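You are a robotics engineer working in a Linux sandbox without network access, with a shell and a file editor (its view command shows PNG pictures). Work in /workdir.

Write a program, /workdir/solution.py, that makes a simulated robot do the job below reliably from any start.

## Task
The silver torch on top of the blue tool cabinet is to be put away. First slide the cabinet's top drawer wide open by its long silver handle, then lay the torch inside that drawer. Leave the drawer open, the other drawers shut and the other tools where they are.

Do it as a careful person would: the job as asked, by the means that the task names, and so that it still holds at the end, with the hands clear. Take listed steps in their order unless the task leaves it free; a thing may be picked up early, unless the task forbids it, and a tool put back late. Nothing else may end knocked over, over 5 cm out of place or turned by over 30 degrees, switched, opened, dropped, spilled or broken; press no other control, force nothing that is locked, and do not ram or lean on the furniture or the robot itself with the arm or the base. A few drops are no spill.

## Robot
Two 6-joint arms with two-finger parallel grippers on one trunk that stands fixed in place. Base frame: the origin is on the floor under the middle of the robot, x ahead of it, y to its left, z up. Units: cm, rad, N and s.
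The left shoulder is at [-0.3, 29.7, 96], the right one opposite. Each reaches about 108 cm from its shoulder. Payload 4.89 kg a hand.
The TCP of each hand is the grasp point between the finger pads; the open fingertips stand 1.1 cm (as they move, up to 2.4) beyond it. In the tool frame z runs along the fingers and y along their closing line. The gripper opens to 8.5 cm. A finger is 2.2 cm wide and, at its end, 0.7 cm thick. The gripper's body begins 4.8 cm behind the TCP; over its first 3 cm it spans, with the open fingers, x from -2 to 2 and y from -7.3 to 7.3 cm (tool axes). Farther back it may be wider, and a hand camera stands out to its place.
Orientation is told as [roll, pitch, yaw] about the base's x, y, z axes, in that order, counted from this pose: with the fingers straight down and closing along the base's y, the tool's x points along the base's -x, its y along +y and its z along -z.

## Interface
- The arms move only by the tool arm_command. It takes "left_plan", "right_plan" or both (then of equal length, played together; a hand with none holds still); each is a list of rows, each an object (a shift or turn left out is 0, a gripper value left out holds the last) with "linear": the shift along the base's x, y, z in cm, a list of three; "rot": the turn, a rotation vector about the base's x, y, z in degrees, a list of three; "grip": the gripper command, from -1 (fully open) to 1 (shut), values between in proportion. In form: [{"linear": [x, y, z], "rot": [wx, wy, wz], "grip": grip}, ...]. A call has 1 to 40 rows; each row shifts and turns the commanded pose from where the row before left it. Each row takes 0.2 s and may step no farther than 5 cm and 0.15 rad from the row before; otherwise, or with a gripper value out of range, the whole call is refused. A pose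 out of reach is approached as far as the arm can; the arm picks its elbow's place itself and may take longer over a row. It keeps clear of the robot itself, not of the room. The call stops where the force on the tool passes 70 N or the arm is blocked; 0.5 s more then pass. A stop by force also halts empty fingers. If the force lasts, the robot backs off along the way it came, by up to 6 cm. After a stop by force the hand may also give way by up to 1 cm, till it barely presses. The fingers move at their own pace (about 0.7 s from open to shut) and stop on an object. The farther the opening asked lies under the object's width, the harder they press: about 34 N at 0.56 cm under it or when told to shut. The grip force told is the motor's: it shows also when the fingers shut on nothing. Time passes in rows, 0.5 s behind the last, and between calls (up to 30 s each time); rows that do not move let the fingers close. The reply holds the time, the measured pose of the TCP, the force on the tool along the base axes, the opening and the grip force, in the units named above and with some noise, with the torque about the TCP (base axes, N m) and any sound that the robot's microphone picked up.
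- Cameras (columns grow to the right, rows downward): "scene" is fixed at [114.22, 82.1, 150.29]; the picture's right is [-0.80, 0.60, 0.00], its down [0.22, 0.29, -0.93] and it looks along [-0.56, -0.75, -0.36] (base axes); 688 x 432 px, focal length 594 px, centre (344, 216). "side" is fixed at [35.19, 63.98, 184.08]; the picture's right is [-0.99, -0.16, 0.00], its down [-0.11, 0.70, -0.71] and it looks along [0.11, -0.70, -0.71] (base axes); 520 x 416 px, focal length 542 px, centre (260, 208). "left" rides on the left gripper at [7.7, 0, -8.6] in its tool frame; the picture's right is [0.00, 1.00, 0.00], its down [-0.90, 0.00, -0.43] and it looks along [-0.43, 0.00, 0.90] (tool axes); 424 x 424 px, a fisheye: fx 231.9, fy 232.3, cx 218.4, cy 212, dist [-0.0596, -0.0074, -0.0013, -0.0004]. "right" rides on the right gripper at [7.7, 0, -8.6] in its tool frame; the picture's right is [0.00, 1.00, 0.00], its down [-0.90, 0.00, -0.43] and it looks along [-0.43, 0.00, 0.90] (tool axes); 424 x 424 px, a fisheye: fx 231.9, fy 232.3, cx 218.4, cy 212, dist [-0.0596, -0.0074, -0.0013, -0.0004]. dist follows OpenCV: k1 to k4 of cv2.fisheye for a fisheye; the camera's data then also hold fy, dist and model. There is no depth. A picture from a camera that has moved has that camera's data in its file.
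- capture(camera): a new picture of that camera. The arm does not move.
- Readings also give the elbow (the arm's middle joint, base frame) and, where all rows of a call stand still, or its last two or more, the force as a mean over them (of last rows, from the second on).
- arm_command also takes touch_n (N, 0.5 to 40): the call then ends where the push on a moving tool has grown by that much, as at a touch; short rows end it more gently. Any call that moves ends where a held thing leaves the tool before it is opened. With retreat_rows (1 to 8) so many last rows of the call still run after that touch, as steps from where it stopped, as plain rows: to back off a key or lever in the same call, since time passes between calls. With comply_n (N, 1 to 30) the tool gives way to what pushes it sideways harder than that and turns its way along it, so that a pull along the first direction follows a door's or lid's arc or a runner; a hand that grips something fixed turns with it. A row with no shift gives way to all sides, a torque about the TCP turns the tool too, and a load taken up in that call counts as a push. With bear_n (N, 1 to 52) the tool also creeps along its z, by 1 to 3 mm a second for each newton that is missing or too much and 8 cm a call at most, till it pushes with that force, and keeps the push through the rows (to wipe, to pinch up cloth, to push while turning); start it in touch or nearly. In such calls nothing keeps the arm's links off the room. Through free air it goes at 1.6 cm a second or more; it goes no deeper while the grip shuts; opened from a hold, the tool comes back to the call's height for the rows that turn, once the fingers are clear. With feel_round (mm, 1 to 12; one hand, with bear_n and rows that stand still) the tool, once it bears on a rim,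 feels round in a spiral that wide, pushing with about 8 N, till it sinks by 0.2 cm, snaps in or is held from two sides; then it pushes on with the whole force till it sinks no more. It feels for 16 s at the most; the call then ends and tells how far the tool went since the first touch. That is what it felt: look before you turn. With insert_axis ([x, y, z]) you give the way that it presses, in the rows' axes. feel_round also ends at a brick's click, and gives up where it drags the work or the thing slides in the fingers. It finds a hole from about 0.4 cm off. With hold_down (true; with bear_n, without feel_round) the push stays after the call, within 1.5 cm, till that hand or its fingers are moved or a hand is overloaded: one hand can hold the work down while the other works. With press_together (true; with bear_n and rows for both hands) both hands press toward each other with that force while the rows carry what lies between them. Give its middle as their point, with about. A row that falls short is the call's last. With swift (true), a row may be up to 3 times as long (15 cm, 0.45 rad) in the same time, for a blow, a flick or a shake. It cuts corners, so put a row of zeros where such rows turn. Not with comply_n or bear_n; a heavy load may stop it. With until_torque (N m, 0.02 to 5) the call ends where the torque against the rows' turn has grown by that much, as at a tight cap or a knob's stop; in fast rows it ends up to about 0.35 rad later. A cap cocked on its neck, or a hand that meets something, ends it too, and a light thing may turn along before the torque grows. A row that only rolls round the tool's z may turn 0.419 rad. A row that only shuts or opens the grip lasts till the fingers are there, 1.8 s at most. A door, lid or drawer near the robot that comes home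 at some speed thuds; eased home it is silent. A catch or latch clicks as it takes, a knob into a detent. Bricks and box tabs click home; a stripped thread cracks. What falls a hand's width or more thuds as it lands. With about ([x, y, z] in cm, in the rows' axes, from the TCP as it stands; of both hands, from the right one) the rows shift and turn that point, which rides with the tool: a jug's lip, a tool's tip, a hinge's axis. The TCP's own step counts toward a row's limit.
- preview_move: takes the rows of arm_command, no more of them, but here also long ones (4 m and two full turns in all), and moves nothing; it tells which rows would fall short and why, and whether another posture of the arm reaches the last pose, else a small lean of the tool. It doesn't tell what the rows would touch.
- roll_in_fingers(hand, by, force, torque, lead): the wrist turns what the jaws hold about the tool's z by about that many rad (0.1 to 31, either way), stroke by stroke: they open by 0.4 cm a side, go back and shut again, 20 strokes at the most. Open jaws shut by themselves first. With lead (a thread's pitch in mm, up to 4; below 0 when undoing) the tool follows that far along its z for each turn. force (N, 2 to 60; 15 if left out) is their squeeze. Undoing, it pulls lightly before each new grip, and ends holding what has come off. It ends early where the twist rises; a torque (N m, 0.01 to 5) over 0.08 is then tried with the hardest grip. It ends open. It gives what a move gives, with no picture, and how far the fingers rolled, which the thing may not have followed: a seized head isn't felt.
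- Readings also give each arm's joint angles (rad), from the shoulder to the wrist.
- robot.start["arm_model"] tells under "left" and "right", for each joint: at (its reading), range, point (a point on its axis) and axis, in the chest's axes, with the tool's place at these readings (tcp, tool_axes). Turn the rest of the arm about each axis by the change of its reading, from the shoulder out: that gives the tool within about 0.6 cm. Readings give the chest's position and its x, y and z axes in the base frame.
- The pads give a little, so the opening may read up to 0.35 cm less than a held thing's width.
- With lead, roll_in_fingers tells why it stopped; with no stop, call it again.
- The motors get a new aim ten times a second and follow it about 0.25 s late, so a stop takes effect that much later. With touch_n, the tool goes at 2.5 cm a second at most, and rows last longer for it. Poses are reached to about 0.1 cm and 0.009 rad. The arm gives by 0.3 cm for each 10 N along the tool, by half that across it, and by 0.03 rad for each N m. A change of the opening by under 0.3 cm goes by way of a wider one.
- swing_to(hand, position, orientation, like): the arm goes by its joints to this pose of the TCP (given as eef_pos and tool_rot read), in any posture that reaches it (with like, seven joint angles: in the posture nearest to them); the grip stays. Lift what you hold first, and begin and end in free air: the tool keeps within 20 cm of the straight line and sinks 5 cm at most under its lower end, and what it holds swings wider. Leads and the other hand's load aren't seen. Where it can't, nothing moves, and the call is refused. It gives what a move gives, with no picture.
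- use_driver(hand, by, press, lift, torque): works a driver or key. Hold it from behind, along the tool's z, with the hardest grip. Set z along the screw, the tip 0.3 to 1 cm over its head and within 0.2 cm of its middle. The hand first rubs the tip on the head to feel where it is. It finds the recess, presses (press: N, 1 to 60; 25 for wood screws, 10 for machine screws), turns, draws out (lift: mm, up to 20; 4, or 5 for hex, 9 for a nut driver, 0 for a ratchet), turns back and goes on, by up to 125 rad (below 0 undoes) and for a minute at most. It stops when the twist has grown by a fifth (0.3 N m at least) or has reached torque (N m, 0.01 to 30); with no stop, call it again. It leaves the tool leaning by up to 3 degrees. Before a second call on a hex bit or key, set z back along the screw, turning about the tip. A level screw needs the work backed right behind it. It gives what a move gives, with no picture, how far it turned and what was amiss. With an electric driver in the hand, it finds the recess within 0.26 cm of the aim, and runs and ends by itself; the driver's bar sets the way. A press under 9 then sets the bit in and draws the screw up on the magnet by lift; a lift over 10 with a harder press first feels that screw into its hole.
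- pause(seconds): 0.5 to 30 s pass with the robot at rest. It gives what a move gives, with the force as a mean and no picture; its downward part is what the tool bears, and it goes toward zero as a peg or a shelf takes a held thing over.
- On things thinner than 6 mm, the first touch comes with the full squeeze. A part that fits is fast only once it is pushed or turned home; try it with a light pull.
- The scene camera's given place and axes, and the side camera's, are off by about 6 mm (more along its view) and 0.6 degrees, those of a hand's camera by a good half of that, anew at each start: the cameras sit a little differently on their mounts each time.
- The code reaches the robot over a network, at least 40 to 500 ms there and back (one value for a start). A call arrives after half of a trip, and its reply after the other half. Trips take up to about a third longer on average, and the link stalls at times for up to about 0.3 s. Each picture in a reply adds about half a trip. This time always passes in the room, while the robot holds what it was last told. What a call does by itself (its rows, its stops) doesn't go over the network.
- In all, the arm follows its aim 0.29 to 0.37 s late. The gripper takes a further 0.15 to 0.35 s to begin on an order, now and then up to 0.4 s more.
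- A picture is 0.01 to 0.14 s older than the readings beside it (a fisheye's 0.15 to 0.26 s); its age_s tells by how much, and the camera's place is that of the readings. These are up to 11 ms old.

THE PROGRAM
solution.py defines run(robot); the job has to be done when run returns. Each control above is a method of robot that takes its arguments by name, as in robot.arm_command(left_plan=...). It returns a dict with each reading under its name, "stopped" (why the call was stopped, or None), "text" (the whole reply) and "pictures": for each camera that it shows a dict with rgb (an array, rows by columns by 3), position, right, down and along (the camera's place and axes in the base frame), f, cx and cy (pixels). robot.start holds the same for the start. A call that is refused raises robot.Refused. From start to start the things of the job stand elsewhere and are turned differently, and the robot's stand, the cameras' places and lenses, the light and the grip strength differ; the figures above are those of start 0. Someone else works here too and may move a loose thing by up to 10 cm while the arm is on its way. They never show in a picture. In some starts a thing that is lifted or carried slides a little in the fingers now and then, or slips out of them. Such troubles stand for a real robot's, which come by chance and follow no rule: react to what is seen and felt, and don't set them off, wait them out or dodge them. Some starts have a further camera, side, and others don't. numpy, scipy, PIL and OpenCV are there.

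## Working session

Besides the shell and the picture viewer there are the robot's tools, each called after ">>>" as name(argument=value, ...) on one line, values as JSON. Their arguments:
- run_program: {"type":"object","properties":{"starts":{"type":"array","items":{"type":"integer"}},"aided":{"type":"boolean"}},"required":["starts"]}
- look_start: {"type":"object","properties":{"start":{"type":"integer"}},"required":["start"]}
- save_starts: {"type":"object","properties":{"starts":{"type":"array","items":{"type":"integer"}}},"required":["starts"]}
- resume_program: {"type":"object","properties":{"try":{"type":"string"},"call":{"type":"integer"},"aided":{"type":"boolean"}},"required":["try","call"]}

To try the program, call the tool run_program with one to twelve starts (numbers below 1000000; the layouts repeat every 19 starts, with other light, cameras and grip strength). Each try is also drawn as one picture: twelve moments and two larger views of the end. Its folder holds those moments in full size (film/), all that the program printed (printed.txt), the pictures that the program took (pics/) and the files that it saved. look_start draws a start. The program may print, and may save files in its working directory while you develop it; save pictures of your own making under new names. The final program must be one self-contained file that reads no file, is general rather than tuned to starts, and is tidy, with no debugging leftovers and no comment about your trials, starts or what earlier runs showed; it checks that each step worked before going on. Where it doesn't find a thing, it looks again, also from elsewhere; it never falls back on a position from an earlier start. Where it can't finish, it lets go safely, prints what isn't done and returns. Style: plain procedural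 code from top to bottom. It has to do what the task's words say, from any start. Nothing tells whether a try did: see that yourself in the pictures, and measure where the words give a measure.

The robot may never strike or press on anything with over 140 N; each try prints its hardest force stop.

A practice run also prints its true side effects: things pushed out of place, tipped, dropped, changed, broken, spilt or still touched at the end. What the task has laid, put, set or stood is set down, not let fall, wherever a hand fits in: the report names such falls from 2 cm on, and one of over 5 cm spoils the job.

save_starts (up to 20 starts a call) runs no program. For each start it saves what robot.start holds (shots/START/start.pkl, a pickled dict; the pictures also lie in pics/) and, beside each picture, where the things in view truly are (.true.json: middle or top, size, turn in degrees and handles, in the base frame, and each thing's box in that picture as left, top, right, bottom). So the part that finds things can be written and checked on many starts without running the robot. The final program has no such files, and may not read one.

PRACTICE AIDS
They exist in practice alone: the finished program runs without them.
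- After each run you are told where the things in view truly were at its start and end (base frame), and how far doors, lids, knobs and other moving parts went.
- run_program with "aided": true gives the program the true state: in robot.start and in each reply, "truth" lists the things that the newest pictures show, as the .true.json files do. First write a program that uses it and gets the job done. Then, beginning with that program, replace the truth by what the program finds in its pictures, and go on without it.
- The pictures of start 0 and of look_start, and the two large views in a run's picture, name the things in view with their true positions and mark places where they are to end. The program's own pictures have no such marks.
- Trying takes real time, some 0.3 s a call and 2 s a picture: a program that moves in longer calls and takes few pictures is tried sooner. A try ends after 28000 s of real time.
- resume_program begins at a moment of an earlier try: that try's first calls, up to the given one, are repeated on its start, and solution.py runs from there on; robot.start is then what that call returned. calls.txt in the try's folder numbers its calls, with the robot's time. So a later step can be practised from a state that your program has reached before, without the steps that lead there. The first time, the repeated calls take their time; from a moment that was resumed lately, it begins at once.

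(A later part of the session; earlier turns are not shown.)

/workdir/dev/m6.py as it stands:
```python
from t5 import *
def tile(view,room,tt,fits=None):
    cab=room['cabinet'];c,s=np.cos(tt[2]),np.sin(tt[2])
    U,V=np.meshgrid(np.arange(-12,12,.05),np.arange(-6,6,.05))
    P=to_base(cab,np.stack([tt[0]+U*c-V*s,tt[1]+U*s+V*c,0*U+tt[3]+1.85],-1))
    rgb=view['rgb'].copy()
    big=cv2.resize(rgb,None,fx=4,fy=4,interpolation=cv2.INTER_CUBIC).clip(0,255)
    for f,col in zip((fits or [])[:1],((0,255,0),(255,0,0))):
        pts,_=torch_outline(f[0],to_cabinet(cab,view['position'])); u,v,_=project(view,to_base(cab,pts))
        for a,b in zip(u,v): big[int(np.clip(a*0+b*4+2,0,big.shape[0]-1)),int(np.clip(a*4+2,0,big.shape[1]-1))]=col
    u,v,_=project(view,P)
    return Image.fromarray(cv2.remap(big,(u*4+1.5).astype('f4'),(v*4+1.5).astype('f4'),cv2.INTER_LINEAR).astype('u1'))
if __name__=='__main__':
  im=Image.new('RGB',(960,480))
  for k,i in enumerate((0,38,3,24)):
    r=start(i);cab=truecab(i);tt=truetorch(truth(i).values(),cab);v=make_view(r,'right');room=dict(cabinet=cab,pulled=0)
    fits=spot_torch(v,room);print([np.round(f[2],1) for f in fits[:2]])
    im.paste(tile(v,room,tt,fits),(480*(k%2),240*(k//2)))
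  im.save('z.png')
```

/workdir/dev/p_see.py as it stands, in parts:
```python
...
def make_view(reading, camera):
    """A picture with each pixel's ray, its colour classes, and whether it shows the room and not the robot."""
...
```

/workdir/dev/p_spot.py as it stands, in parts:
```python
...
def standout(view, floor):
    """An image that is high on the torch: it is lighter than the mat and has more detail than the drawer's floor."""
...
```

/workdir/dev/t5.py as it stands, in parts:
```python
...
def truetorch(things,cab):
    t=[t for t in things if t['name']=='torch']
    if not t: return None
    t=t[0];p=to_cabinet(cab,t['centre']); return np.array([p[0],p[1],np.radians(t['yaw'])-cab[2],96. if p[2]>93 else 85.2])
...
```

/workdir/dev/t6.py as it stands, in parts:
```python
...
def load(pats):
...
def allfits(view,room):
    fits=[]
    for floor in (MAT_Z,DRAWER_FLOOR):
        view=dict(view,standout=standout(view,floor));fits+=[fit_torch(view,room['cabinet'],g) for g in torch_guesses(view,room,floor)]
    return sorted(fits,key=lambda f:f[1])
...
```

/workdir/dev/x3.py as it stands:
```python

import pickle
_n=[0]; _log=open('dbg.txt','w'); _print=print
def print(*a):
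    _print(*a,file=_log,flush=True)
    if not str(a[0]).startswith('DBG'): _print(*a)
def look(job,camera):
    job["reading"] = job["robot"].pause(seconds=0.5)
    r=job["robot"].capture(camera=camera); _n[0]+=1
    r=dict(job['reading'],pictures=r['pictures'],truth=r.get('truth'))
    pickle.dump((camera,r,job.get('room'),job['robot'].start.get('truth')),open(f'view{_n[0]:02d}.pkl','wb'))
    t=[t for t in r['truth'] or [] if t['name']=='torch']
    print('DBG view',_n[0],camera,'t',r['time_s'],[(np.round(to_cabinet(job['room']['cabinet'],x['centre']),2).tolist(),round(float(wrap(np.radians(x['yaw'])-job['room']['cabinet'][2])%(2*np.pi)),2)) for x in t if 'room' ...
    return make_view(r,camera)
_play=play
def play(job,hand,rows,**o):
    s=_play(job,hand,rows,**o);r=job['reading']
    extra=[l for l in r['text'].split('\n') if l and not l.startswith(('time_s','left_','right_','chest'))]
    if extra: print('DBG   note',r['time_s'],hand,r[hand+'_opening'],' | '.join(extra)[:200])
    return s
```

View /workdir/runs/010_start14/film.png

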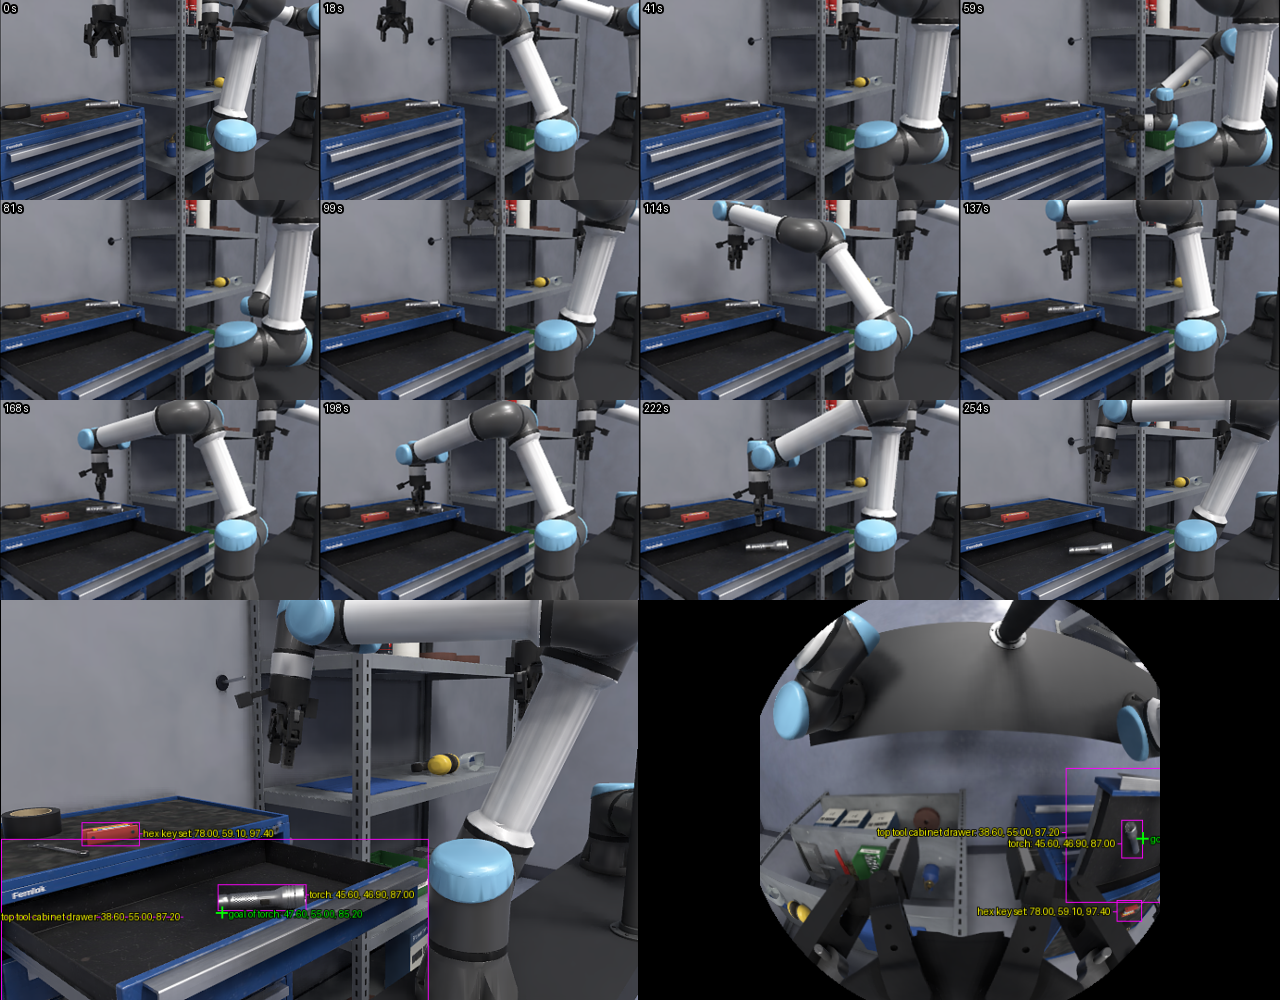

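```bash
cd /workdir/dev; export OMP_NUM_THREADS=1; (python3 t6.py '../runs/010_start[1-9]/view*.pkl' "pass" > /tmp/a.txt & python3 t6.py '../runs/010_start1?/view*.pkl' "pass" > /tmp/b.txt; wait); cat /tmp/a.txt /tmp/b.txt
cat > m13.py <<'EOF'
from t6 import *
from m6 import tile
fs=sys.argv[1:]
im=Image.new('RGB',(1440,240*len(fs)))
for k,f in enumerate(fs):
    c,r,room,st=pickle.load(open('../runs/'+f+'.pkl','rb'));v=make_view(r,c);tt=truetorch(r['truth'],room['cabinet'])
    fits=allfits(v,room)
    t=tile(v,room,tt,fits);ImageDraw.Draw(t).text((2,2),f,fill='red');im.paste(t,(0,240*k))
    S=standout(v,tt[3]);S=(S-np.percentile(S,5))*90
    im.paste(tile(dict(v,rgb=np.dstack([S]*3).astype('f4')),room,tt,fits),(480,240*k))
    im.paste(Image.fromarray(r['pictures'][c]['rgb']).resize((240,240)),(960,240*k))
    im.paste(Image.fromarray((v['rgb']*v['usable'][...,None]).astype('u1')).resize((240,240)),(1200,240*k))
im.save('z.png')
EOF
python3 m13.py 010_start14/view{05,09,11,12} 010_start15/view06
```

```text
pass
  weak 010_start1/view01 96.0 49 [1.   0.06 0.61 0.35 1.92]
  floor 96.0 n 22 q low [0.75 0.97 0.98 1.  ] flipgap [0.06 0.07 0.09] err med [0.33 0.16 0.58] max [0.65 0.62 3.  ] false [0.55 0.51 0.51]
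  floor 85.2 n 7 q low [0.98 0.99 0.99 1.  ] flipgap [0.1  0.11 0.12] err med [0.16 0.23 0.87] max [0.26 0.67 2.57] false [0.47 0.47 0.45]
pass
  false 010_start11/view04 [15.5 30.4 -0.1 85.2] -0.67 0.64
  false 010_start14/view03 [-18.7  -7.6   4.6  96. ] -0.62 0.86
  false 010_start14/view04 [10.9 29.6  0.  85.2] -0.74 0.74
  false 010_start14/view06 [21.3 29.4 -0.  85.2] -0.69 0.7
  false 010_start14/view08 [19.6 29.6  0.  85.2] -0.72 0.67
  weak 010_start14/view09 96.0 22 [0.74 0.03 0.3  0.31 3.95]
  weak 010_start14/view11 85.2 22 [0.8  0.02 0.61 0.52 1.88]
  floor 96.0 n 17 q low [0.74 0.88 0.89 0.95] flipgap [0.03 0.09 0.11] err med [0.13 0.11 0.67] max [0.87 0.36 4.16] false [0.86 0.53 0.52]
  floor 85.2 n 7 q low [0.8  0.89 0.95 0.97] flipgap [0.02 0.09 0.11] err med [0.3  0.17 0.89] max [0.61 0.61 2.24] false [0.74 0.7  0.67]
```

View /workdir/dev/z.png

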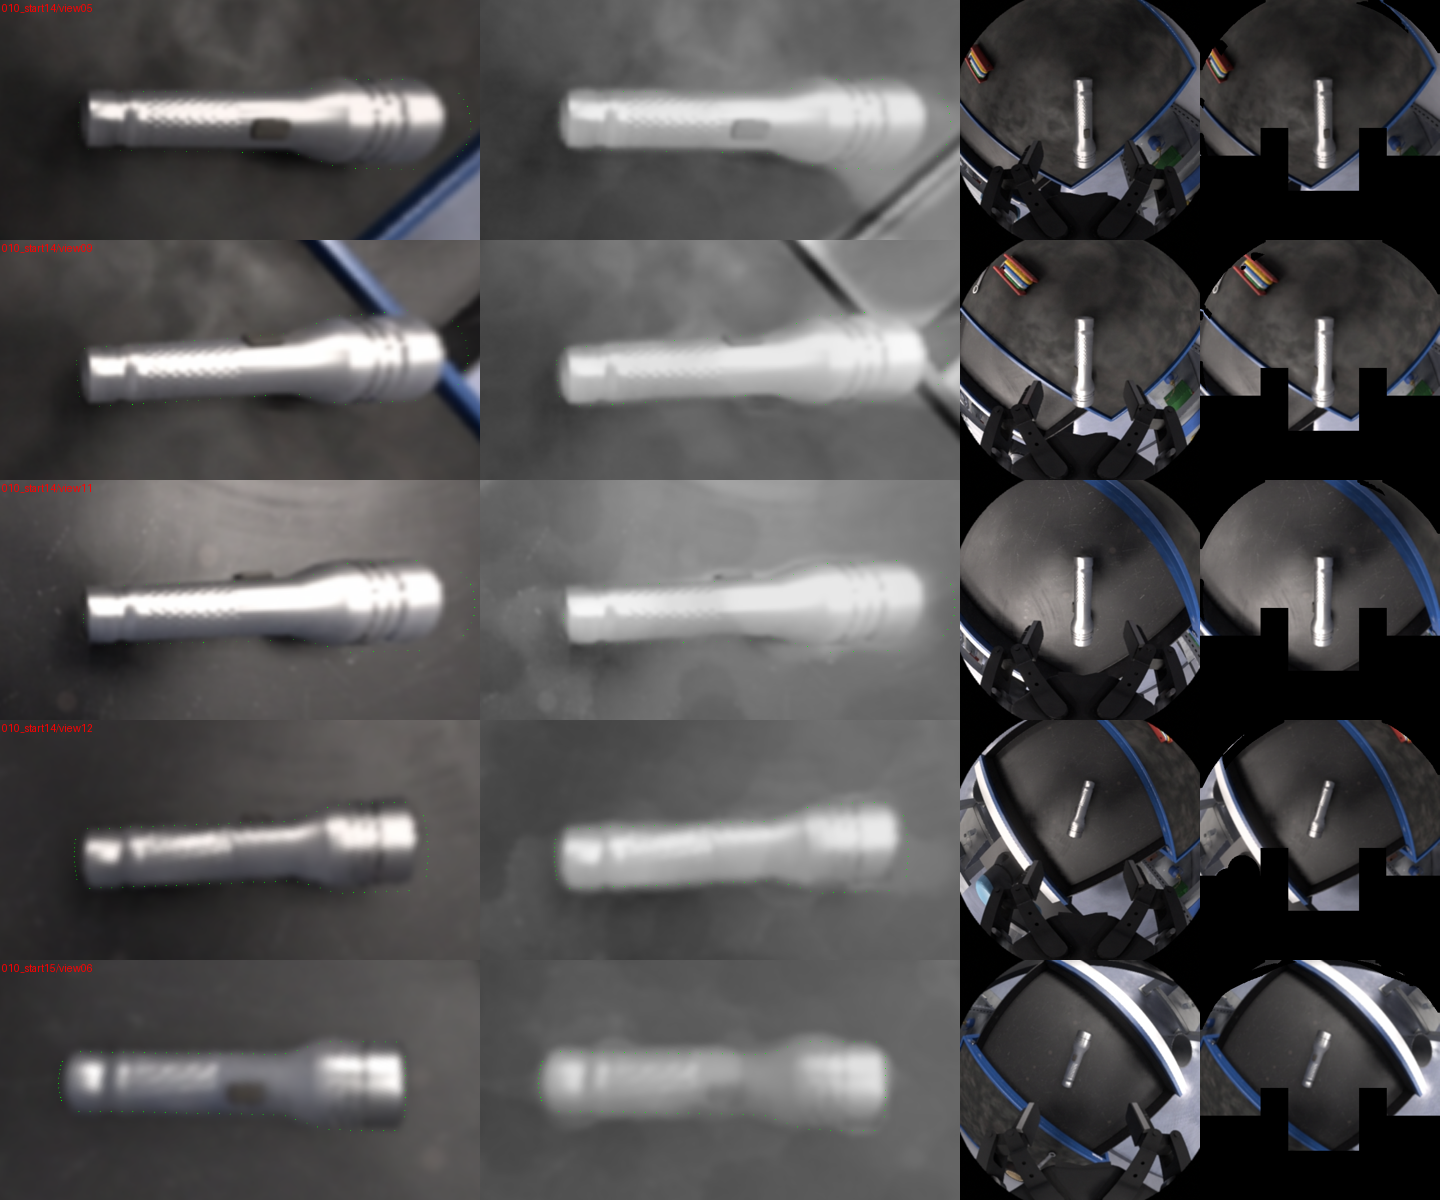

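```bash
cd /workdir/dev; cat build.sh; wc -l p_*.py x3.py; cat p_head.py p_arm.py p_room.py
```

```text
cd /workdir/dev; cat p_head.py p_arm.py p_room.py p_see.py p_spot.py p_move.py p_drawer.py p_torch.py p_run.py $1 > ../solution.py
  104 p_arm.py
  136 p_drawer.py
    8 p_head.py
  206 p_move.py
   75 p_room.py
   24 p_run.py
  162 p_see.py
  126 p_spot.py
  186 p_torch.py
   20 x3.py
 1047 total
"""Slide the tool cabinet's top drawer wide open by its handle and lay the torch inside."""
from itertools import product

import cv2
import numpy as np
from scipy.optimize import least_squares, minimize
from scipy.spatial.transform import Rotation

# ---------------------------------------------------------------- arm model
# The left arm is the mirror image of the right one. Joint vectors hold the six moving joints.

UP = np.array([0.0, 0.0, 1.0])
TOOL_DOWN = np.diag([-1.0, 1.0, -1.0])
HANDS = ("left", "right")
ARM_BASE = np.array([6.0, -42.0, 96.0])
UPPER_ARM, FOREARM, WRIST_SIDE, WRIST_LINK, TOOL_LENGTH = 42.5, 39.2, 13.4, 10.0, 24.2
JOINT_LOW = np.array([-2.967, -1.658, 0.035, -1.152, -2.967, -3.054]) + 0.12      # with a margin to the stops
JOINT_HIGH = np.array([2.967, 1.955, 2.862, 4.765, 2.967, 3.054]) - 0.12
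FULL_OPENING = 8.5
CAMERA_PLACE = np.array([7.7, 0.0, -8.6])
CAMERA_SIGHT = 0.15     # angle between the fingers and the middle of the camera's free view
# Balls (x, y, z, radius in the tool frame) that cover the hand, its camera and its open fingers.
HAND_BALLS = np.array([[0, 0, -26, 5], [0, 0, -20, 4.2], [0, 0, -15, 4.2], [0, 0, -11, 4.2],
                       [7.7, 0, -9.5, 2.8], [4.5, 0, -12, 2.5], [0, 0, -7, 2.4],
                       [0, 5.2, -6.8, 2.2], [0, -5.2, -6.8, 2.2]])
FINGER_BALLS = np.array([[0, 5.7, -3, 1.8], [0, -5.7, -3, 1.8], [0, 4.7, 0, 1.4], [0, -4.7, 0, 1.4],
                         [0, 0, 0.8, 1.6]])


def other_of(hand):
    return HANDS[1 - HANDS.index(hand)]


def mirror(hand):
    return np.array([1.0, 1.0 if hand == "right" else -1.0, 1.0])


def wrap(angle):
    return (angle + np.pi) % (2 * np.pi) - np.pi


def forward(hand, q):
    """TCP places, tool axes and the balls (middles, radii) that cover the arm, for rows of joint angles."""
    q = np.atleast_2d(q)
    c, s = np.cos(q[:, :1]), np.sin(q[:, :1])
    ahead, side = np.hstack([c, s, 0 * c]), np.hstack([-s, c, 0 * c])

    def leaning(angle):
        return np.sin(angle)[:, None] * ahead + np.cos(angle)[:, None] * UP

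    upper, fore = UPPER_ARM * leaning(q[:, 1]), FOREARM * leaning(q[:, 1] + q[:, 2])
    link = leaning(q[:, 1] + q[:, 2] - q[:, 3] + np.pi / 2)
    base = ARM_BASE + 0 * ahead
    elbow = base + upper
    wrist = elbow + fore + WRIST_SIDE * side
    z = np.cos(q[:, 4:5]) * side + np.sin(q[:, 4:5]) * np.cross(side, link)
    x = -np.cos(q[:, 5:6]) * link - np.sin(q[:, 5:6]) * np.cross(z, link)
    tcp = wrist + WRIST_LINK * link + TOOL_LENGTH * z
    balls = [(base - 11 * UP, 7.5), (base, 7.0), (base + 9 * side, 6.0), (base + 15.7 * side, 6.0)]
    balls += [(base + 13.8 * side + t * upper, 5.4) for t in (0.2, 0.4, 0.6, 0.8)]
    balls += [(elbow + 15 * side, 7.0), (elbow + 2 * side, 6.5)]
    balls += [(elbow + 0.7 * side + t * fore, 4.6) for t in (0.2, 0.36, 0.52, 0.68, 0.84)]
    balls += [(elbow + fore - side, 5.0), (wrist - 7 * side, 4.4), (wrist - 1.5 * link, 5.0), (wrist + 5 * link, 4.3)]
    m = mirror(hand)
    tcp, x, z = tcp * m, x * m, z * m
    axes = np.stack([x, np.cross(z, x), z], -1)
    in_tool = np.vstack([HAND_BALLS, FINGER_BALLS])
    middles = np.concatenate([np.stack([b[0] for b in balls], 1) * m,
                              tcp[:, None] + np.einsum("nij,kj->nki", axes, in_tool[:, :3])], 1)
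    return tcp, axes, middles, np.concatenate([[b[1] for b in balls], in_tool[:, 3]])


def inverse(hand, tcp, axes, wrist_sign):
    """Joint angles for rows of tool poses, with the wrist bent to the given side; NaN out of reach."""
    m = mirror(hand)
    tcp = np.atleast_2d(tcp) * m
    axes = np.broadcast_to(axes, (len(tcp), 3, 3))
    x, z = axes[:, :, 0] * m, axes[:, :, 2] * m
    centre = tcp - TOOL_LENGTH * z - ARM_BASE
    with np.errstate(invalid="ignore", divide="ignore"):
        pan = np.arctan2(centre[:, 1], centre[:, 0]) - np.arcsin(WRIST_SIDE / np.hypot(centre[:, 0], centre[:, 1]))
        ahead = np.stack([np.cos(pan), np.sin(pan), 0 * pan], 1)
        side = np.cross(UP, ahead)
        bend = wrist_sign * np.arccos(np.sum(z * side, 1))
        link = np.cross(z, side) / np.sin(bend)[:, None]
        wrist = centre - WRIST_LINK * link
        out, high = np.sum(wrist * ahead, 1), wrist[:, 2]
        elbow = np.arccos((out ** 2 + high ** 2 - UPPER_ARM ** 2 - FOREARM ** 2) / (2 * UPPER_ARM * FOREARM))
        lift = np.arctan2(out, high) - np.arctan2(FOREARM * np.sin(elbow), UPPER_ARM + FOREARM * np.cos(elbow))
        pitch = lift + elbow + np.pi / 2 - np.arctan2(np.sum(link * ahead, 1), link[:, 2])
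        roll = np.arctan2(-np.sum(x * np.cross(z, link), 1), -np.sum(x * link, 1))
    q = np.stack([pan, lift, elbow, pitch, bend, roll], 1)
    middle = (JOINT_LOW + JOINT_HIGH) / 2
    return middle + wrap(q - middle)


def joints(reading, hand):
    return np.delete(np.array(reading[hand + "_joint angles"], float), 2)


def tool_pose(reading, hand):
    turn = Rotation.from_euler("xyz", reading[hand + "_tool_rot"]).as_matrix()
    return np.array(reading[hand + "_eef_pos"], float), turn @ TOOL_DOWN


def tool_axes(z, y):
    """The tool's axes with the fingers along z and closing along y."""
    z = np.asarray(z, float) / np.linalg.norm(z)
    x = np.cross(y, z)
    x /= np.linalg.norm(x)
    return np.stack([x, np.cross(z, x), z], 1)

# ---------------------------------------------------------------- cabinet and room
# Cabinet frame: origin on the floor under the middle of the shut handle's lip, x out of the front, z up.
# A cabinet's place is (x, y, turn) of that frame; a room is a dict with "cabinet" and "pulled" (cm).

FRONT, BACK, HALF_WIDTH, MAT_Z, RIM_Z, RIM_WIDTH = -3.5, -49.1, 33.9, 96.0, 97.1, 0.7
HANDLE_Z, HANDLE_HALF, DRAWER_PITCH, PANEL = 91.65, 29.3, 9.4, 1.3
DRAWER_HALF, DRAWER_FLOOR, DRAWER_TOP, DRAWER_TRAVEL = 32.0, 85.2, 93.1, 37.5
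TRAY_HALF, TRAY_TOP = 30.3, 91.0
BOTTOM = 16.0
HANDLE_HEIGHTS = (HANDLE_Z, 82.3, 72.9, 63.5, 54.2, 33.7)
FAR = 500.0
STAND_BOXES = np.array([[[-12, -55, 74], [16, 55, 80]], [[-10, -10, 0], [10, 10, 75]],
                        [[-12, -3, 80], [-6, 3, 145]], [[-19, -12, 142], [1, 12, 161]]], float)


def cabinet_axes(cabinet):
    return Rotation.from_euler("z", cabinet[2]).as_matrix()


def to_base(cabinet, points):
    return np.asarray(points, float) @ cabinet_axes(cabinet).T + [cabinet[0], cabinet[1], 0]


def to_cabinet(cabinet, points):
    return (np.asarray(points, float) - [cabinet[0], cabinet[1], 0]) @ cabinet_axes(cabinet)


def box_distance(points, low, high):
    gap = np.maximum(low - points, points - high)
    return np.linalg.norm(np.maximum(gap, 0), axis=-1) + np.minimum(gap.max(-1), 0)


def room_boxes(pulled, working):
    """What the arms keep away from, in the cabinet frame; unless working, also where things may lie."""
    return np.array([
        [[BACK, -HALF_WIDTH, 0], [FRONT, HALF_WIDTH, RIM_Z + (0 if working else 4)]],
        [[FRONT, -HANDLE_HALF, 0], [0.2, HANDLE_HALF, DRAWER_TOP - DRAWER_PITCH]],
        [[FRONT + pulled, -HANDLE_HALF, HANDLE_Z - 1.2], [0.2 + pulled, HANDLE_HALF, DRAWER_TOP]],
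        [[FRONT + pulled - PANEL, -DRAWER_HALF, DRAWER_FLOOR - 1], [FRONT + pulled, DRAWER_HALF, DRAWER_TOP]],
        [[FRONT - 1, -TRAY_HALF, DRAWER_FLOOR - 1], [FRONT + pulled, TRAY_HALF, DRAWER_FLOOR if working else TRAY_TOP]],
        [[FRONT - 1, -TRAY_HALF, DRAWER_FLOOR], [FRONT + pulled, 0.4 - TRAY_HALF, TRAY_TOP]],
        [[FRONT - 1, TRAY_HALF - 0.4, DRAWER_FLOOR], [FRONT + pulled, TRAY_HALF, TRAY_TOP]],
        [[BACK, HALF_WIDTH, 85], [FRONT - 3, HALF_WIDTH + 7, 92]],     # push bar
        [[-FAR, -FAR, 0], [BACK - 1, FAR, FAR]],                       # wall behind
        [[-FAR, 50, 120], [-36, FAR, 140]],                            # peg in the wall
        [[-FAR, 63.5, 0], [FRONT, FAR, FAR]],                          # shelves beside it
        [[105, -FAR, 0], [FAR, 12, 140]]], float)                      # far side of the aisle


def gap_between(a, a_radii, b, b_radii):
    """Least gap between two sets of balls, row by row."""
    return (np.linalg.norm(a[:, :, None] - b[:, None], axis=-1) - a_radii[:, None] - b_radii).min((1, 2))


def clearance(hand, q, room, other=None, working=False):
    """Least free space round the arm for rows of joint angles. The fingers of a working hand are left out."""
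    q = np.atleast_2d(q)
    _, _, middles, radii = forward(hand, np.nan_to_num(q))
    wrist = len(radii) - len(HAND_BALLS) - len(FINGER_BALLS)
    last = len(radii) - working * len(FINGER_BALLS)
    local = to_cabinet(room["cabinet"], middles[:, 2:last])
    free = [(box_distance(local, *box) - radii[2:last]).min(1) for box in room_boxes(room["pulled"], working)]
    free += [(box_distance(middles[:, 4:], *box) - radii[4:]).min(1) for box in STAND_BOXES]
    free.append(gap_between(middles[:, wrist - 4:], radii[wrist - 4:], middles[:, :7], radii[:7]))
    free.append(gap_between(middles[:, wrist + 2:], radii[wrist + 2:], middles[:, 7:wrist - 3], radii[7:wrist - 3]))
    count = 2 if other is None else len(radii)
    theirs = forward(other_of(hand), np.zeros(6) if other is None else other)[2]
    free.append(gap_between(middles, radii, theirs[:, :count], radii[:count]) - 1.5)
    return np.where(np.isfinite(q).all(1), np.min(free, 0), -FAR)


def line(a, b, step):
    """Evenly spaced points from a to b, no coordinate changing by more than step at a time."""
    return np.linspace(a, b, int(np.ceil(np.max(np.abs(np.subtract(b, a))) / step)) + 2)
```

```bash
cd /workdir/dev; cat p_see.py p_spot.py
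```

```text
# ---------------------------------------------------------------- cameras


def project(picture, points):
    """Pixel places of points in the base frame, and whether they lie in the picture."""
    offset = np.asarray(points, float) - picture["position"]
    x, y, z = offset @ picture["right"], offset @ picture["down"], offset @ picture["along"]
    if picture.get("model") == "fisheye":
        off_axis = np.hypot(x, y) + 1e-9
        angle = np.minimum(np.arctan2(off_axis, z), 1.5)
        scale = angle * np.polyval([*picture["dist"][::-1], 1], angle ** 2) / off_axis
    else:
        scale = 1 / np.maximum(z, 1e-3)
    u = picture["cx"] - 0.5 + picture["f"] * x * scale
    v = picture["cy"] - 0.5 + picture.get("fy", picture["f"]) * y * scale
    height, width = picture["rgb"].shape[:2]
    return u, v, (z > 0) & (u >= 0) & (v >= 0) & (u <= width - 1) & (v <= height - 1)


def sample(picture, image, points):
    """The image's values at a 2-D array of points in the base frame; zero outside the picture."""
    u, v, inside = project(picture, points)
    u, v = np.where(inside, u, -9).astype(np.float32), np.where(inside, v, -9).astype(np.float32)
    return cv2.remap(image.astype(np.float32), u, v, cv2.INTER_LINEAR)


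def make_view(reading, camera):
    """A picture with each pixel's ray, its colour classes, and whether it shows the room and not the robot."""
    view = dict(reading["pictures"][camera])
    rgb = cv2.GaussianBlur(np.asarray(view["rgb"], np.float32), (0, 0), 0.7)
    rows, columns = np.indices(rgb.shape[:2])
    a, b = (columns + 0.5 - view["cx"]) / view["f"], (rows + 0.5 - view["cy"]) / view.get("fy", view["f"])
    radius = np.hypot(a, b) + 1e-9
    usable = np.ones(radius.shape, bool)
    if view.get("model") == "fisheye":
        angles = np.linspace(0, 1.4, 200)
        angle = np.interp(radius, angles * np.polyval([*view["dist"][::-1], 1], angles ** 2), angles)
        usable = (radius < 0.92) | (cv2.erode(rgb.max(2), np.ones((7, 7))) > 30)
    else:
        angle = np.arctan(radius)
    rays = np.stack([np.sin(angle) * a / radius, np.sin(angle) * b / radius, np.cos(angle)], -1)
    rays = rays @ np.array([view["right"], view["down"], view["along"]])
    for hand in HANDS:
        _, _, middles, radii = forward(hand, joints(reading, hand))
        if hand == camera:
            finger = np.abs(a) - reading[hand + "_opening"] / 8.5 * 0.29
            usable &= ~((b > 0.54) | (finger > -0.02) & ((b > 0.27) | (b > 0.06) & (finger < 0.19)))
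        for middle, size in zip(middles[0] - view["position"], radii):
            distance = np.linalg.norm(middle)
            if distance > 20:
                usable &= rays @ middle < np.sqrt(distance ** 2 - size ** 2)
    usual = np.median(rgb[usable], 0)
    red, green, blue = np.moveaxis(rgb, -1, 0)
    cast = np.clip((usual[2] - usual[0]) / (usual[2] + usual[0]), 0.0, 0.2)
    blueness = np.minimum((blue - red) / (blue + red + 12) - 0.6 * cast, 2 * (blue - green) / (blue + green + 12))
    blue_share = np.clip((blueness - 0.16) / 0.16, 0, 1)
    dark_share = np.clip((95 - rgb.mean(2)) / 30, 0, 1) * (1 - blue_share)
    view.update(rgb=rgb, rays=rays, usable=usable, camera=camera,
                classes=np.stack([blue_share, dark_share, 1 - blue_share - dark_share], -1))
    return view


# ---------------------------------------------------------------- finding the cabinet

NOTHING, PAINT, MAT, METAL, TRAY = range(5)
# How strongly a blue, a dark and a light pixel speak for each kind of surface.
EVIDENCE = np.array([[0, 0, 0], [2, -1, -2], [-1, 1, -2], [-1.5, -1, 0.5], [-1, 0.7, -0.3]], np.float32)


def cabinet_parts(pulled):
    """The cabinet as boxes (kind, low corner, high corner), with its top drawer pulled out so far."""
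    w, rim = HALF_WIDTH, RIM_WIDTH
    parts = [(PAINT, (BACK, -w, BOTTOM), (FRONT, w, MAT_Z - 0.1)),
             (MAT, (BACK + rim, rim - w, MAT_Z - 1), (FRONT - rim, w - rim, MAT_Z)),
             (PAINT, (BACK, -w, MAT_Z - 1), (BACK + rim, w, RIM_Z)),
             (PAINT, (FRONT - rim, -w, MAT_Z - 1), (FRONT, w, RIM_Z)),
             (PAINT, (BACK, -w, MAT_Z - 1), (FRONT, rim - w, RIM_Z)),
             (PAINT, (BACK, w - rim, MAT_Z - 1), (FRONT, w, RIM_Z))]
    for z in HANDLE_HEIGHTS:
        out = pulled * (z == HANDLE_Z)
        parts += [(METAL, (FRONT + out, -HANDLE_HALF, z + 0.9), (out, HANDLE_HALF, z + 1.2)),
                  (METAL, (out - 0.3, -HANDLE_HALF, z - 1.2), (out, HANDLE_HALF, z + 1.2))]
    if pulled > 2:
        face = FRONT + pulled
        parts += [(PAINT, (face - PANEL, -DRAWER_HALF, DRAWER_FLOOR - 1), (face, DRAWER_HALF, DRAWER_TOP)),
                  (TRAY, (FRONT, -TRAY_HALF, DRAWER_FLOOR - 1), (face - PANEL, TRAY_HALF, TRAY_TOP))]
    return parts


def pixel_set(view, count):
    """About so many usable pixels of a view: the camera's place, their rays, and their evidence for each kind."""
    chosen = np.flatnonzero(view["usable"])
    chosen = np.random.default_rng(0).permutation(chosen)[:count]
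    return view["position"], view["rays"].reshape(-1, 3)[chosen], view["classes"].reshape(-1, 3)[chosen] @ EVIDENCE.T


def surface_kinds(room, position, rays):
    """The kind of the cabinet's surface that each ray meets first."""
    origin = to_cabinet(room["cabinet"], position).astype(np.float32)
    slowness = (1 / (rays @ cabinet_axes(room["cabinet"]) + 1e-9)).T.astype(np.float32, order="C")
    nearest, kinds = np.full(len(rays), np.inf, np.float32), np.full(len(rays), NOTHING)
    for kind, low, high in cabinet_parts(room["pulled"]):
        a, b = ((np.float32(corner) - origin)[:, None] * slowness for corner in (low, high))
        enter, leave = np.minimum(a, b).max(0), np.maximum(a, b).min(0)
        hit = (enter < leave) & (enter > 0) & (enter < nearest)
        nearest[hit], kinds[hit] = enter[hit], kind
    return kinds


def agreement(room, pixel_sets):
    """How well the pixels bear out the cabinet, and the most that they could."""
    found = most = 0.0
    for position, rays, evidence in pixel_sets:
        kinds = surface_kinds(room, position, rays)
        found += evidence[np.arange(len(kinds)), kinds].sum()
        most += EVIDENCE.max(1)[kinds].sum()
    return float(found), float(most)


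def fit_cabinet(cabinet, pixel_sets, reach, rounds):
    """Shift and turn the shut cabinet, by steps that begin at reach (cm), to where it agrees best."""
    scale = np.array([1, 1, 0.025])
    result = minimize(lambda p: -agreement({"cabinet": p * scale, "pulled": 0}, pixel_sets)[0], cabinet / scale,
                      method="Nelder-Mead",
                      options={"initial_simplex": cabinet / scale + reach * np.vstack([np.zeros(3), np.eye(3)]),
                               "maxfev": rounds, "xatol": 0.03, "fatol": np.inf})
    return result.x * scale, -result.fun


def cabinet_guesses(views):
    """Places where a dark rectangle with a blue rim lies at the height of the cabinet's top."""
    x, y = np.meshgrid(np.arange(-40.0, 170), np.arange(-150.0, 150))
    plane = np.stack([x, y, 0 * x + RIM_Z], -1)
    inside = rim = 0
    for view in views:
        classes = view["classes"] * view["usable"][..., None]
        inside = inside + sample(view, classes @ EVIDENCE[MAT], plane)
        rim = rim + sample(view, cv2.dilate(classes[..., 0], np.ones((5, 5))), plane)
    u, v = np.meshgrid(np.arange(-45, 46), np.arange(-45, 46))
    half_depth, guesses = (FRONT - BACK) / 2, []
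    for turn in np.radians(np.arange(0, 180, 5)):
        c, s = np.cos(turn), np.sin(turn)
        outside = np.maximum(np.abs(u * c + v * s) - half_depth, np.abs(v * c - u * s) - HALF_WIDTH)
        score = sum(cv2.filter2D(image, -1, shape.astype(np.float32), borderType=cv2.BORDER_CONSTANT)
                    for image, shape in ((inside, outside < -2), (rim, 4 * (np.abs(outside + 0.5) < 1.5))))
        best = np.unravel_index(score.argmax(), score.shape)
        guesses.append((score[best], x[best], y[best], turn))
    out = half_depth - FRONT
    return [np.array([x + out * np.cos(turn + flip), y + out * np.sin(turn + flip), turn + flip])
            for _, x, y, turn in guesses for flip in (0, np.pi)]


def locate_cabinet(views):
    """The cabinet's place, or None if nothing in the views looks like it."""
    few = [pixel_set(view, 3000) for view in views]
    guesses = sorted(cabinet_guesses(views), key=lambda c: -agreement({"cabinet": c, "pulled": 0}, few)[0])
    cabinet, _ = max((fit_cabinet(guess, few, 3, 70) for guess in guesses[:6]), key=lambda fit: fit[1])
    many = [pixel_set(view, 30000 if view.get("model") == "fisheye" else 10000) for view in views]
    cabinet, _ = fit_cabinet(cabinet, many, 1, 80)
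    found, most = agreement({"cabinet": cabinet, "pulled": 0}, many)
    return cabinet if found > max(0.25 * most, 2500) else None


# ---------------------------------------------------------------- finding the torch
# A torch's place is (x, y, turn, floor) in the cabinet frame: its middle, the way its head points,
# and the height of the surface under it.

KL,KD,DISC,ERODE,CAP=0.8,0.4,1.25,0.25,1
TORCH_HALF, BARREL, HEAD = 8.35, 1.5, 2.2


def torch_axis(torch, stations):
    """Points on the torch's axis, so far from its middle towards the head. The wide head lies higher."""
    slope = (HEAD - BARREL) / (2 * TORCH_HALF)
    middle = np.array([torch[0], torch[1], torch[3] + (HEAD + BARREL) / 2])
    return middle + np.multiply.outer(stations, [np.cos(torch[2]), np.sin(torch[2]), slope])


def torch_shift(a, b):
    """How far the torch's ends lie apart between two places."""
    ends = [-TORCH_HALF, TORCH_HALF]
    return np.linalg.norm(torch_axis(a, ends) - torch_axis(b, ends), axis=1).max()


def torch_outline(torch, eye):
    """The outline as seen from the eye, in eight stretches of ten points; and the outward direction at each."""
    stations = np.linspace(0.4 - TORCH_HALF, TORCH_HALF - 0.4, 30)
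    radii = np.interp(stations, [2.3, 4.5], [BARREL, HEAD])[:, None]
    tail, head = torch_axis(torch, [-TORCH_HALF, TORCH_HALF])
    along = (head - tail) / np.linalg.norm(head - tail)
    across = np.cross(along, eye - tail)
    across /= np.linalg.norm(across)
    near = np.cross(across, along)
    points = [torch_axis(torch, stations) + side * radii * across for side in (1, -1)]
    outward = [np.tile(side * across, (30, 1)) for side in (1, -1)]
    rim = np.linspace(-0.7, 0.7, 10)[:, None]
    for end, radius, out in ((tail, BARREL, -along), (head, HEAD, along)):
        edge = -near if (eye - end) @ out > 0 else near
        points.append(end + radius * (np.sin(rim) * across + np.cos(rim) * edge))
        outward.append(np.tile(out, (10, 1)))
    return np.concatenate(points), np.concatenate(outward)


def standout(view, floor):
    """An image that is high on the torch: it is lighter than the mat and has more detail than the drawer's floor."""
    scale = view["f"] / (view["position"][2] - floor)
    lightness, grey = np.log(view["rgb"].min(2) + 20), np.log(view["rgb"].mean(2) + 20)
    detail = np.abs(grey - cv2.GaussianBlur(grey, (0, 0), max(1.2, 0.2 * scale)))
    disc = cv2.getStructuringElement(cv2.MORPH_ELLIPSE, (int(DISC * scale) * 2 + 1,) * 2)
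    for operation in (cv2.MORPH_CLOSE, cv2.MORPH_OPEN):
        detail = cv2.morphologyEx(detail, operation, disc)
    if ERODE: detail = cv2.erode(detail, cv2.getStructuringElement(cv2.MORPH_ELLIPSE, (max(1,int(ERODE * scale)) * 2 + 1,) * 2))
    detail = cv2.GaussianBlur(detail, (0, 0), 0.15 * scale)
    return KL * lightness + KD * np.log(np.minimum(detail, CAP) + 0.005)


def outline_steps(view, cabinet, torch):
    """By how much the picture gets lighter inwards across each point of the outline; zero where it is hidden."""
    eye = to_cabinet(cabinet, view["position"])
    points, outward = torch_outline(torch, eye)
    step = max(0.25, 1.2 * np.linalg.norm(points[0] - eye) / view["f"])
    pairs = to_base(cabinet, [points - step * outward, points + step * outward])
    inner, outer = sample(view, view["standout"], pairs)
    return (inner - outer) * (sample(view, view["usable"], pairs).min(0) > 0.99)


def fit_torch(view, cabinet, torch):
    """Shift and turn a torch to where its outline fits best: its place, its misfit, and how whole it shows."""
    c, s = np.cos(torch[2]), np.sin(torch[2])

    def placed(change):
        return torch + change @ np.array([[c, s, 0, 0], [-s, c, 0, 0], [0, 0, 0.12, 0]])

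    def misfit(change):
        return -np.tanh(outline_steps(view, cabinet, placed(change)) / 0.25).mean()

    change = np.zeros(3)
    for reach in (0.5, 0.2):
        change = min((change + [slide, 0, 0] for slide in np.arange(-3, 3.1, 0.25)), key=misfit)
        change = minimize(misfit, change, method="Nelder-Mead",
                          options={"initial_simplex": change + reach * np.vstack([np.zeros(3), np.eye(3)]),
                                   "maxfev": 40}).x
    stretches = np.clip(outline_steps(view, cabinet, placed(change)) / 0.1, -1, 1).reshape(8, 10).mean(1)
    return placed(change), misfit(change), np.sort(stretches)[:4].mean()


def floor_bounds(room, floor):
    """The back, the front and the half width of the cabinet's top or of the drawer's open floor."""
    if floor == MAT_Z:
        return BACK + RIM_WIDTH, FRONT - RIM_WIDTH, HALF_WIDTH - RIM_WIDTH
    return FRONT, FRONT + room["pulled"] - PANEL, TRAY_HALF - 0.4


def torch_guesses(view, room, floor):
    """Places on the cabinet's top or in the drawer where the edges in the view run most like the torch's outline."""
    back, front, half = floor_bounds(room, floor)
    cell = 0.3
    x, y = np.meshgrid(np.arange(back - 3, front + 3, cell), np.arange(-half - 1, half + 1, cell))
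    plane = to_base(room["cabinet"], np.stack([x, y, 0 * x + floor + BARREL], -1))
    seen = cv2.erode(sample(view, view["usable"], plane), np.ones((3, 3))) > 0.99
    kinds = surface_kinds(room, view["position"], plane.reshape(-1, 3) - view["position"]).reshape(x.shape)
    seen &= kinds == (MAT if floor == MAT_Z else TRAY)
    rise = np.stack(np.gradient(sample(view, view["standout"], plane))[::-1], -1)
    rise = cv2.GaussianBlur(rise * (seen / (np.linalg.norm(rise, axis=-1) + 0.05))[..., None], (0, 0), 1.0)
    guesses = []
    for turn in np.radians(np.arange(0, 360, 6)):
        points, outward = torch_outline([0, 0, turn, 0], FAR * UP)
        shape = np.zeros((63, 63, 2), np.float32)
        np.add.at(shape, tuple(np.rint(points[:, 1::-1] / cell + 31).astype(int).T), -outward[:, :2])
        score = sum(cv2.filter2D(rise[..., k], -1, shape[..., k], borderType=cv2.BORDER_CONSTANT) for k in (0, 1))
        best = np.unravel_index(score.argmax(), score.shape)
        guesses.append((score[best], np.array([x[best], y[best], turn, floor])))
    distinct = []
    for score, guess in sorted(guesses, key=lambda guess: -guess[0]):
        if score > 8 and all(torch_shift(guess, kept) > 3 for kept in distinct):
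            distinct.append(guess)
    return distinct[:4]


def spot_torch(view, room):
    """The torch's place in a view, or None."""
    fits = []
    for floor in (MAT_Z, DRAWER_FLOOR):
        view = dict(view, standout=standout(view, floor))
        fits += [fit_torch(view, room["cabinet"], guess) for guess in torch_guesses(view, room, floor)]
    print("DBG fits", [np.round([*f[0], f[1], f[2]], 2).tolist() for f in sorted(fits, key=lambda fit: -fit[2])[:2]])
    fits = [fit for fit in fits if fit[2] > 0.72]
    return min(fits, key=lambda fit: fit[1])[0] if fits else None
```

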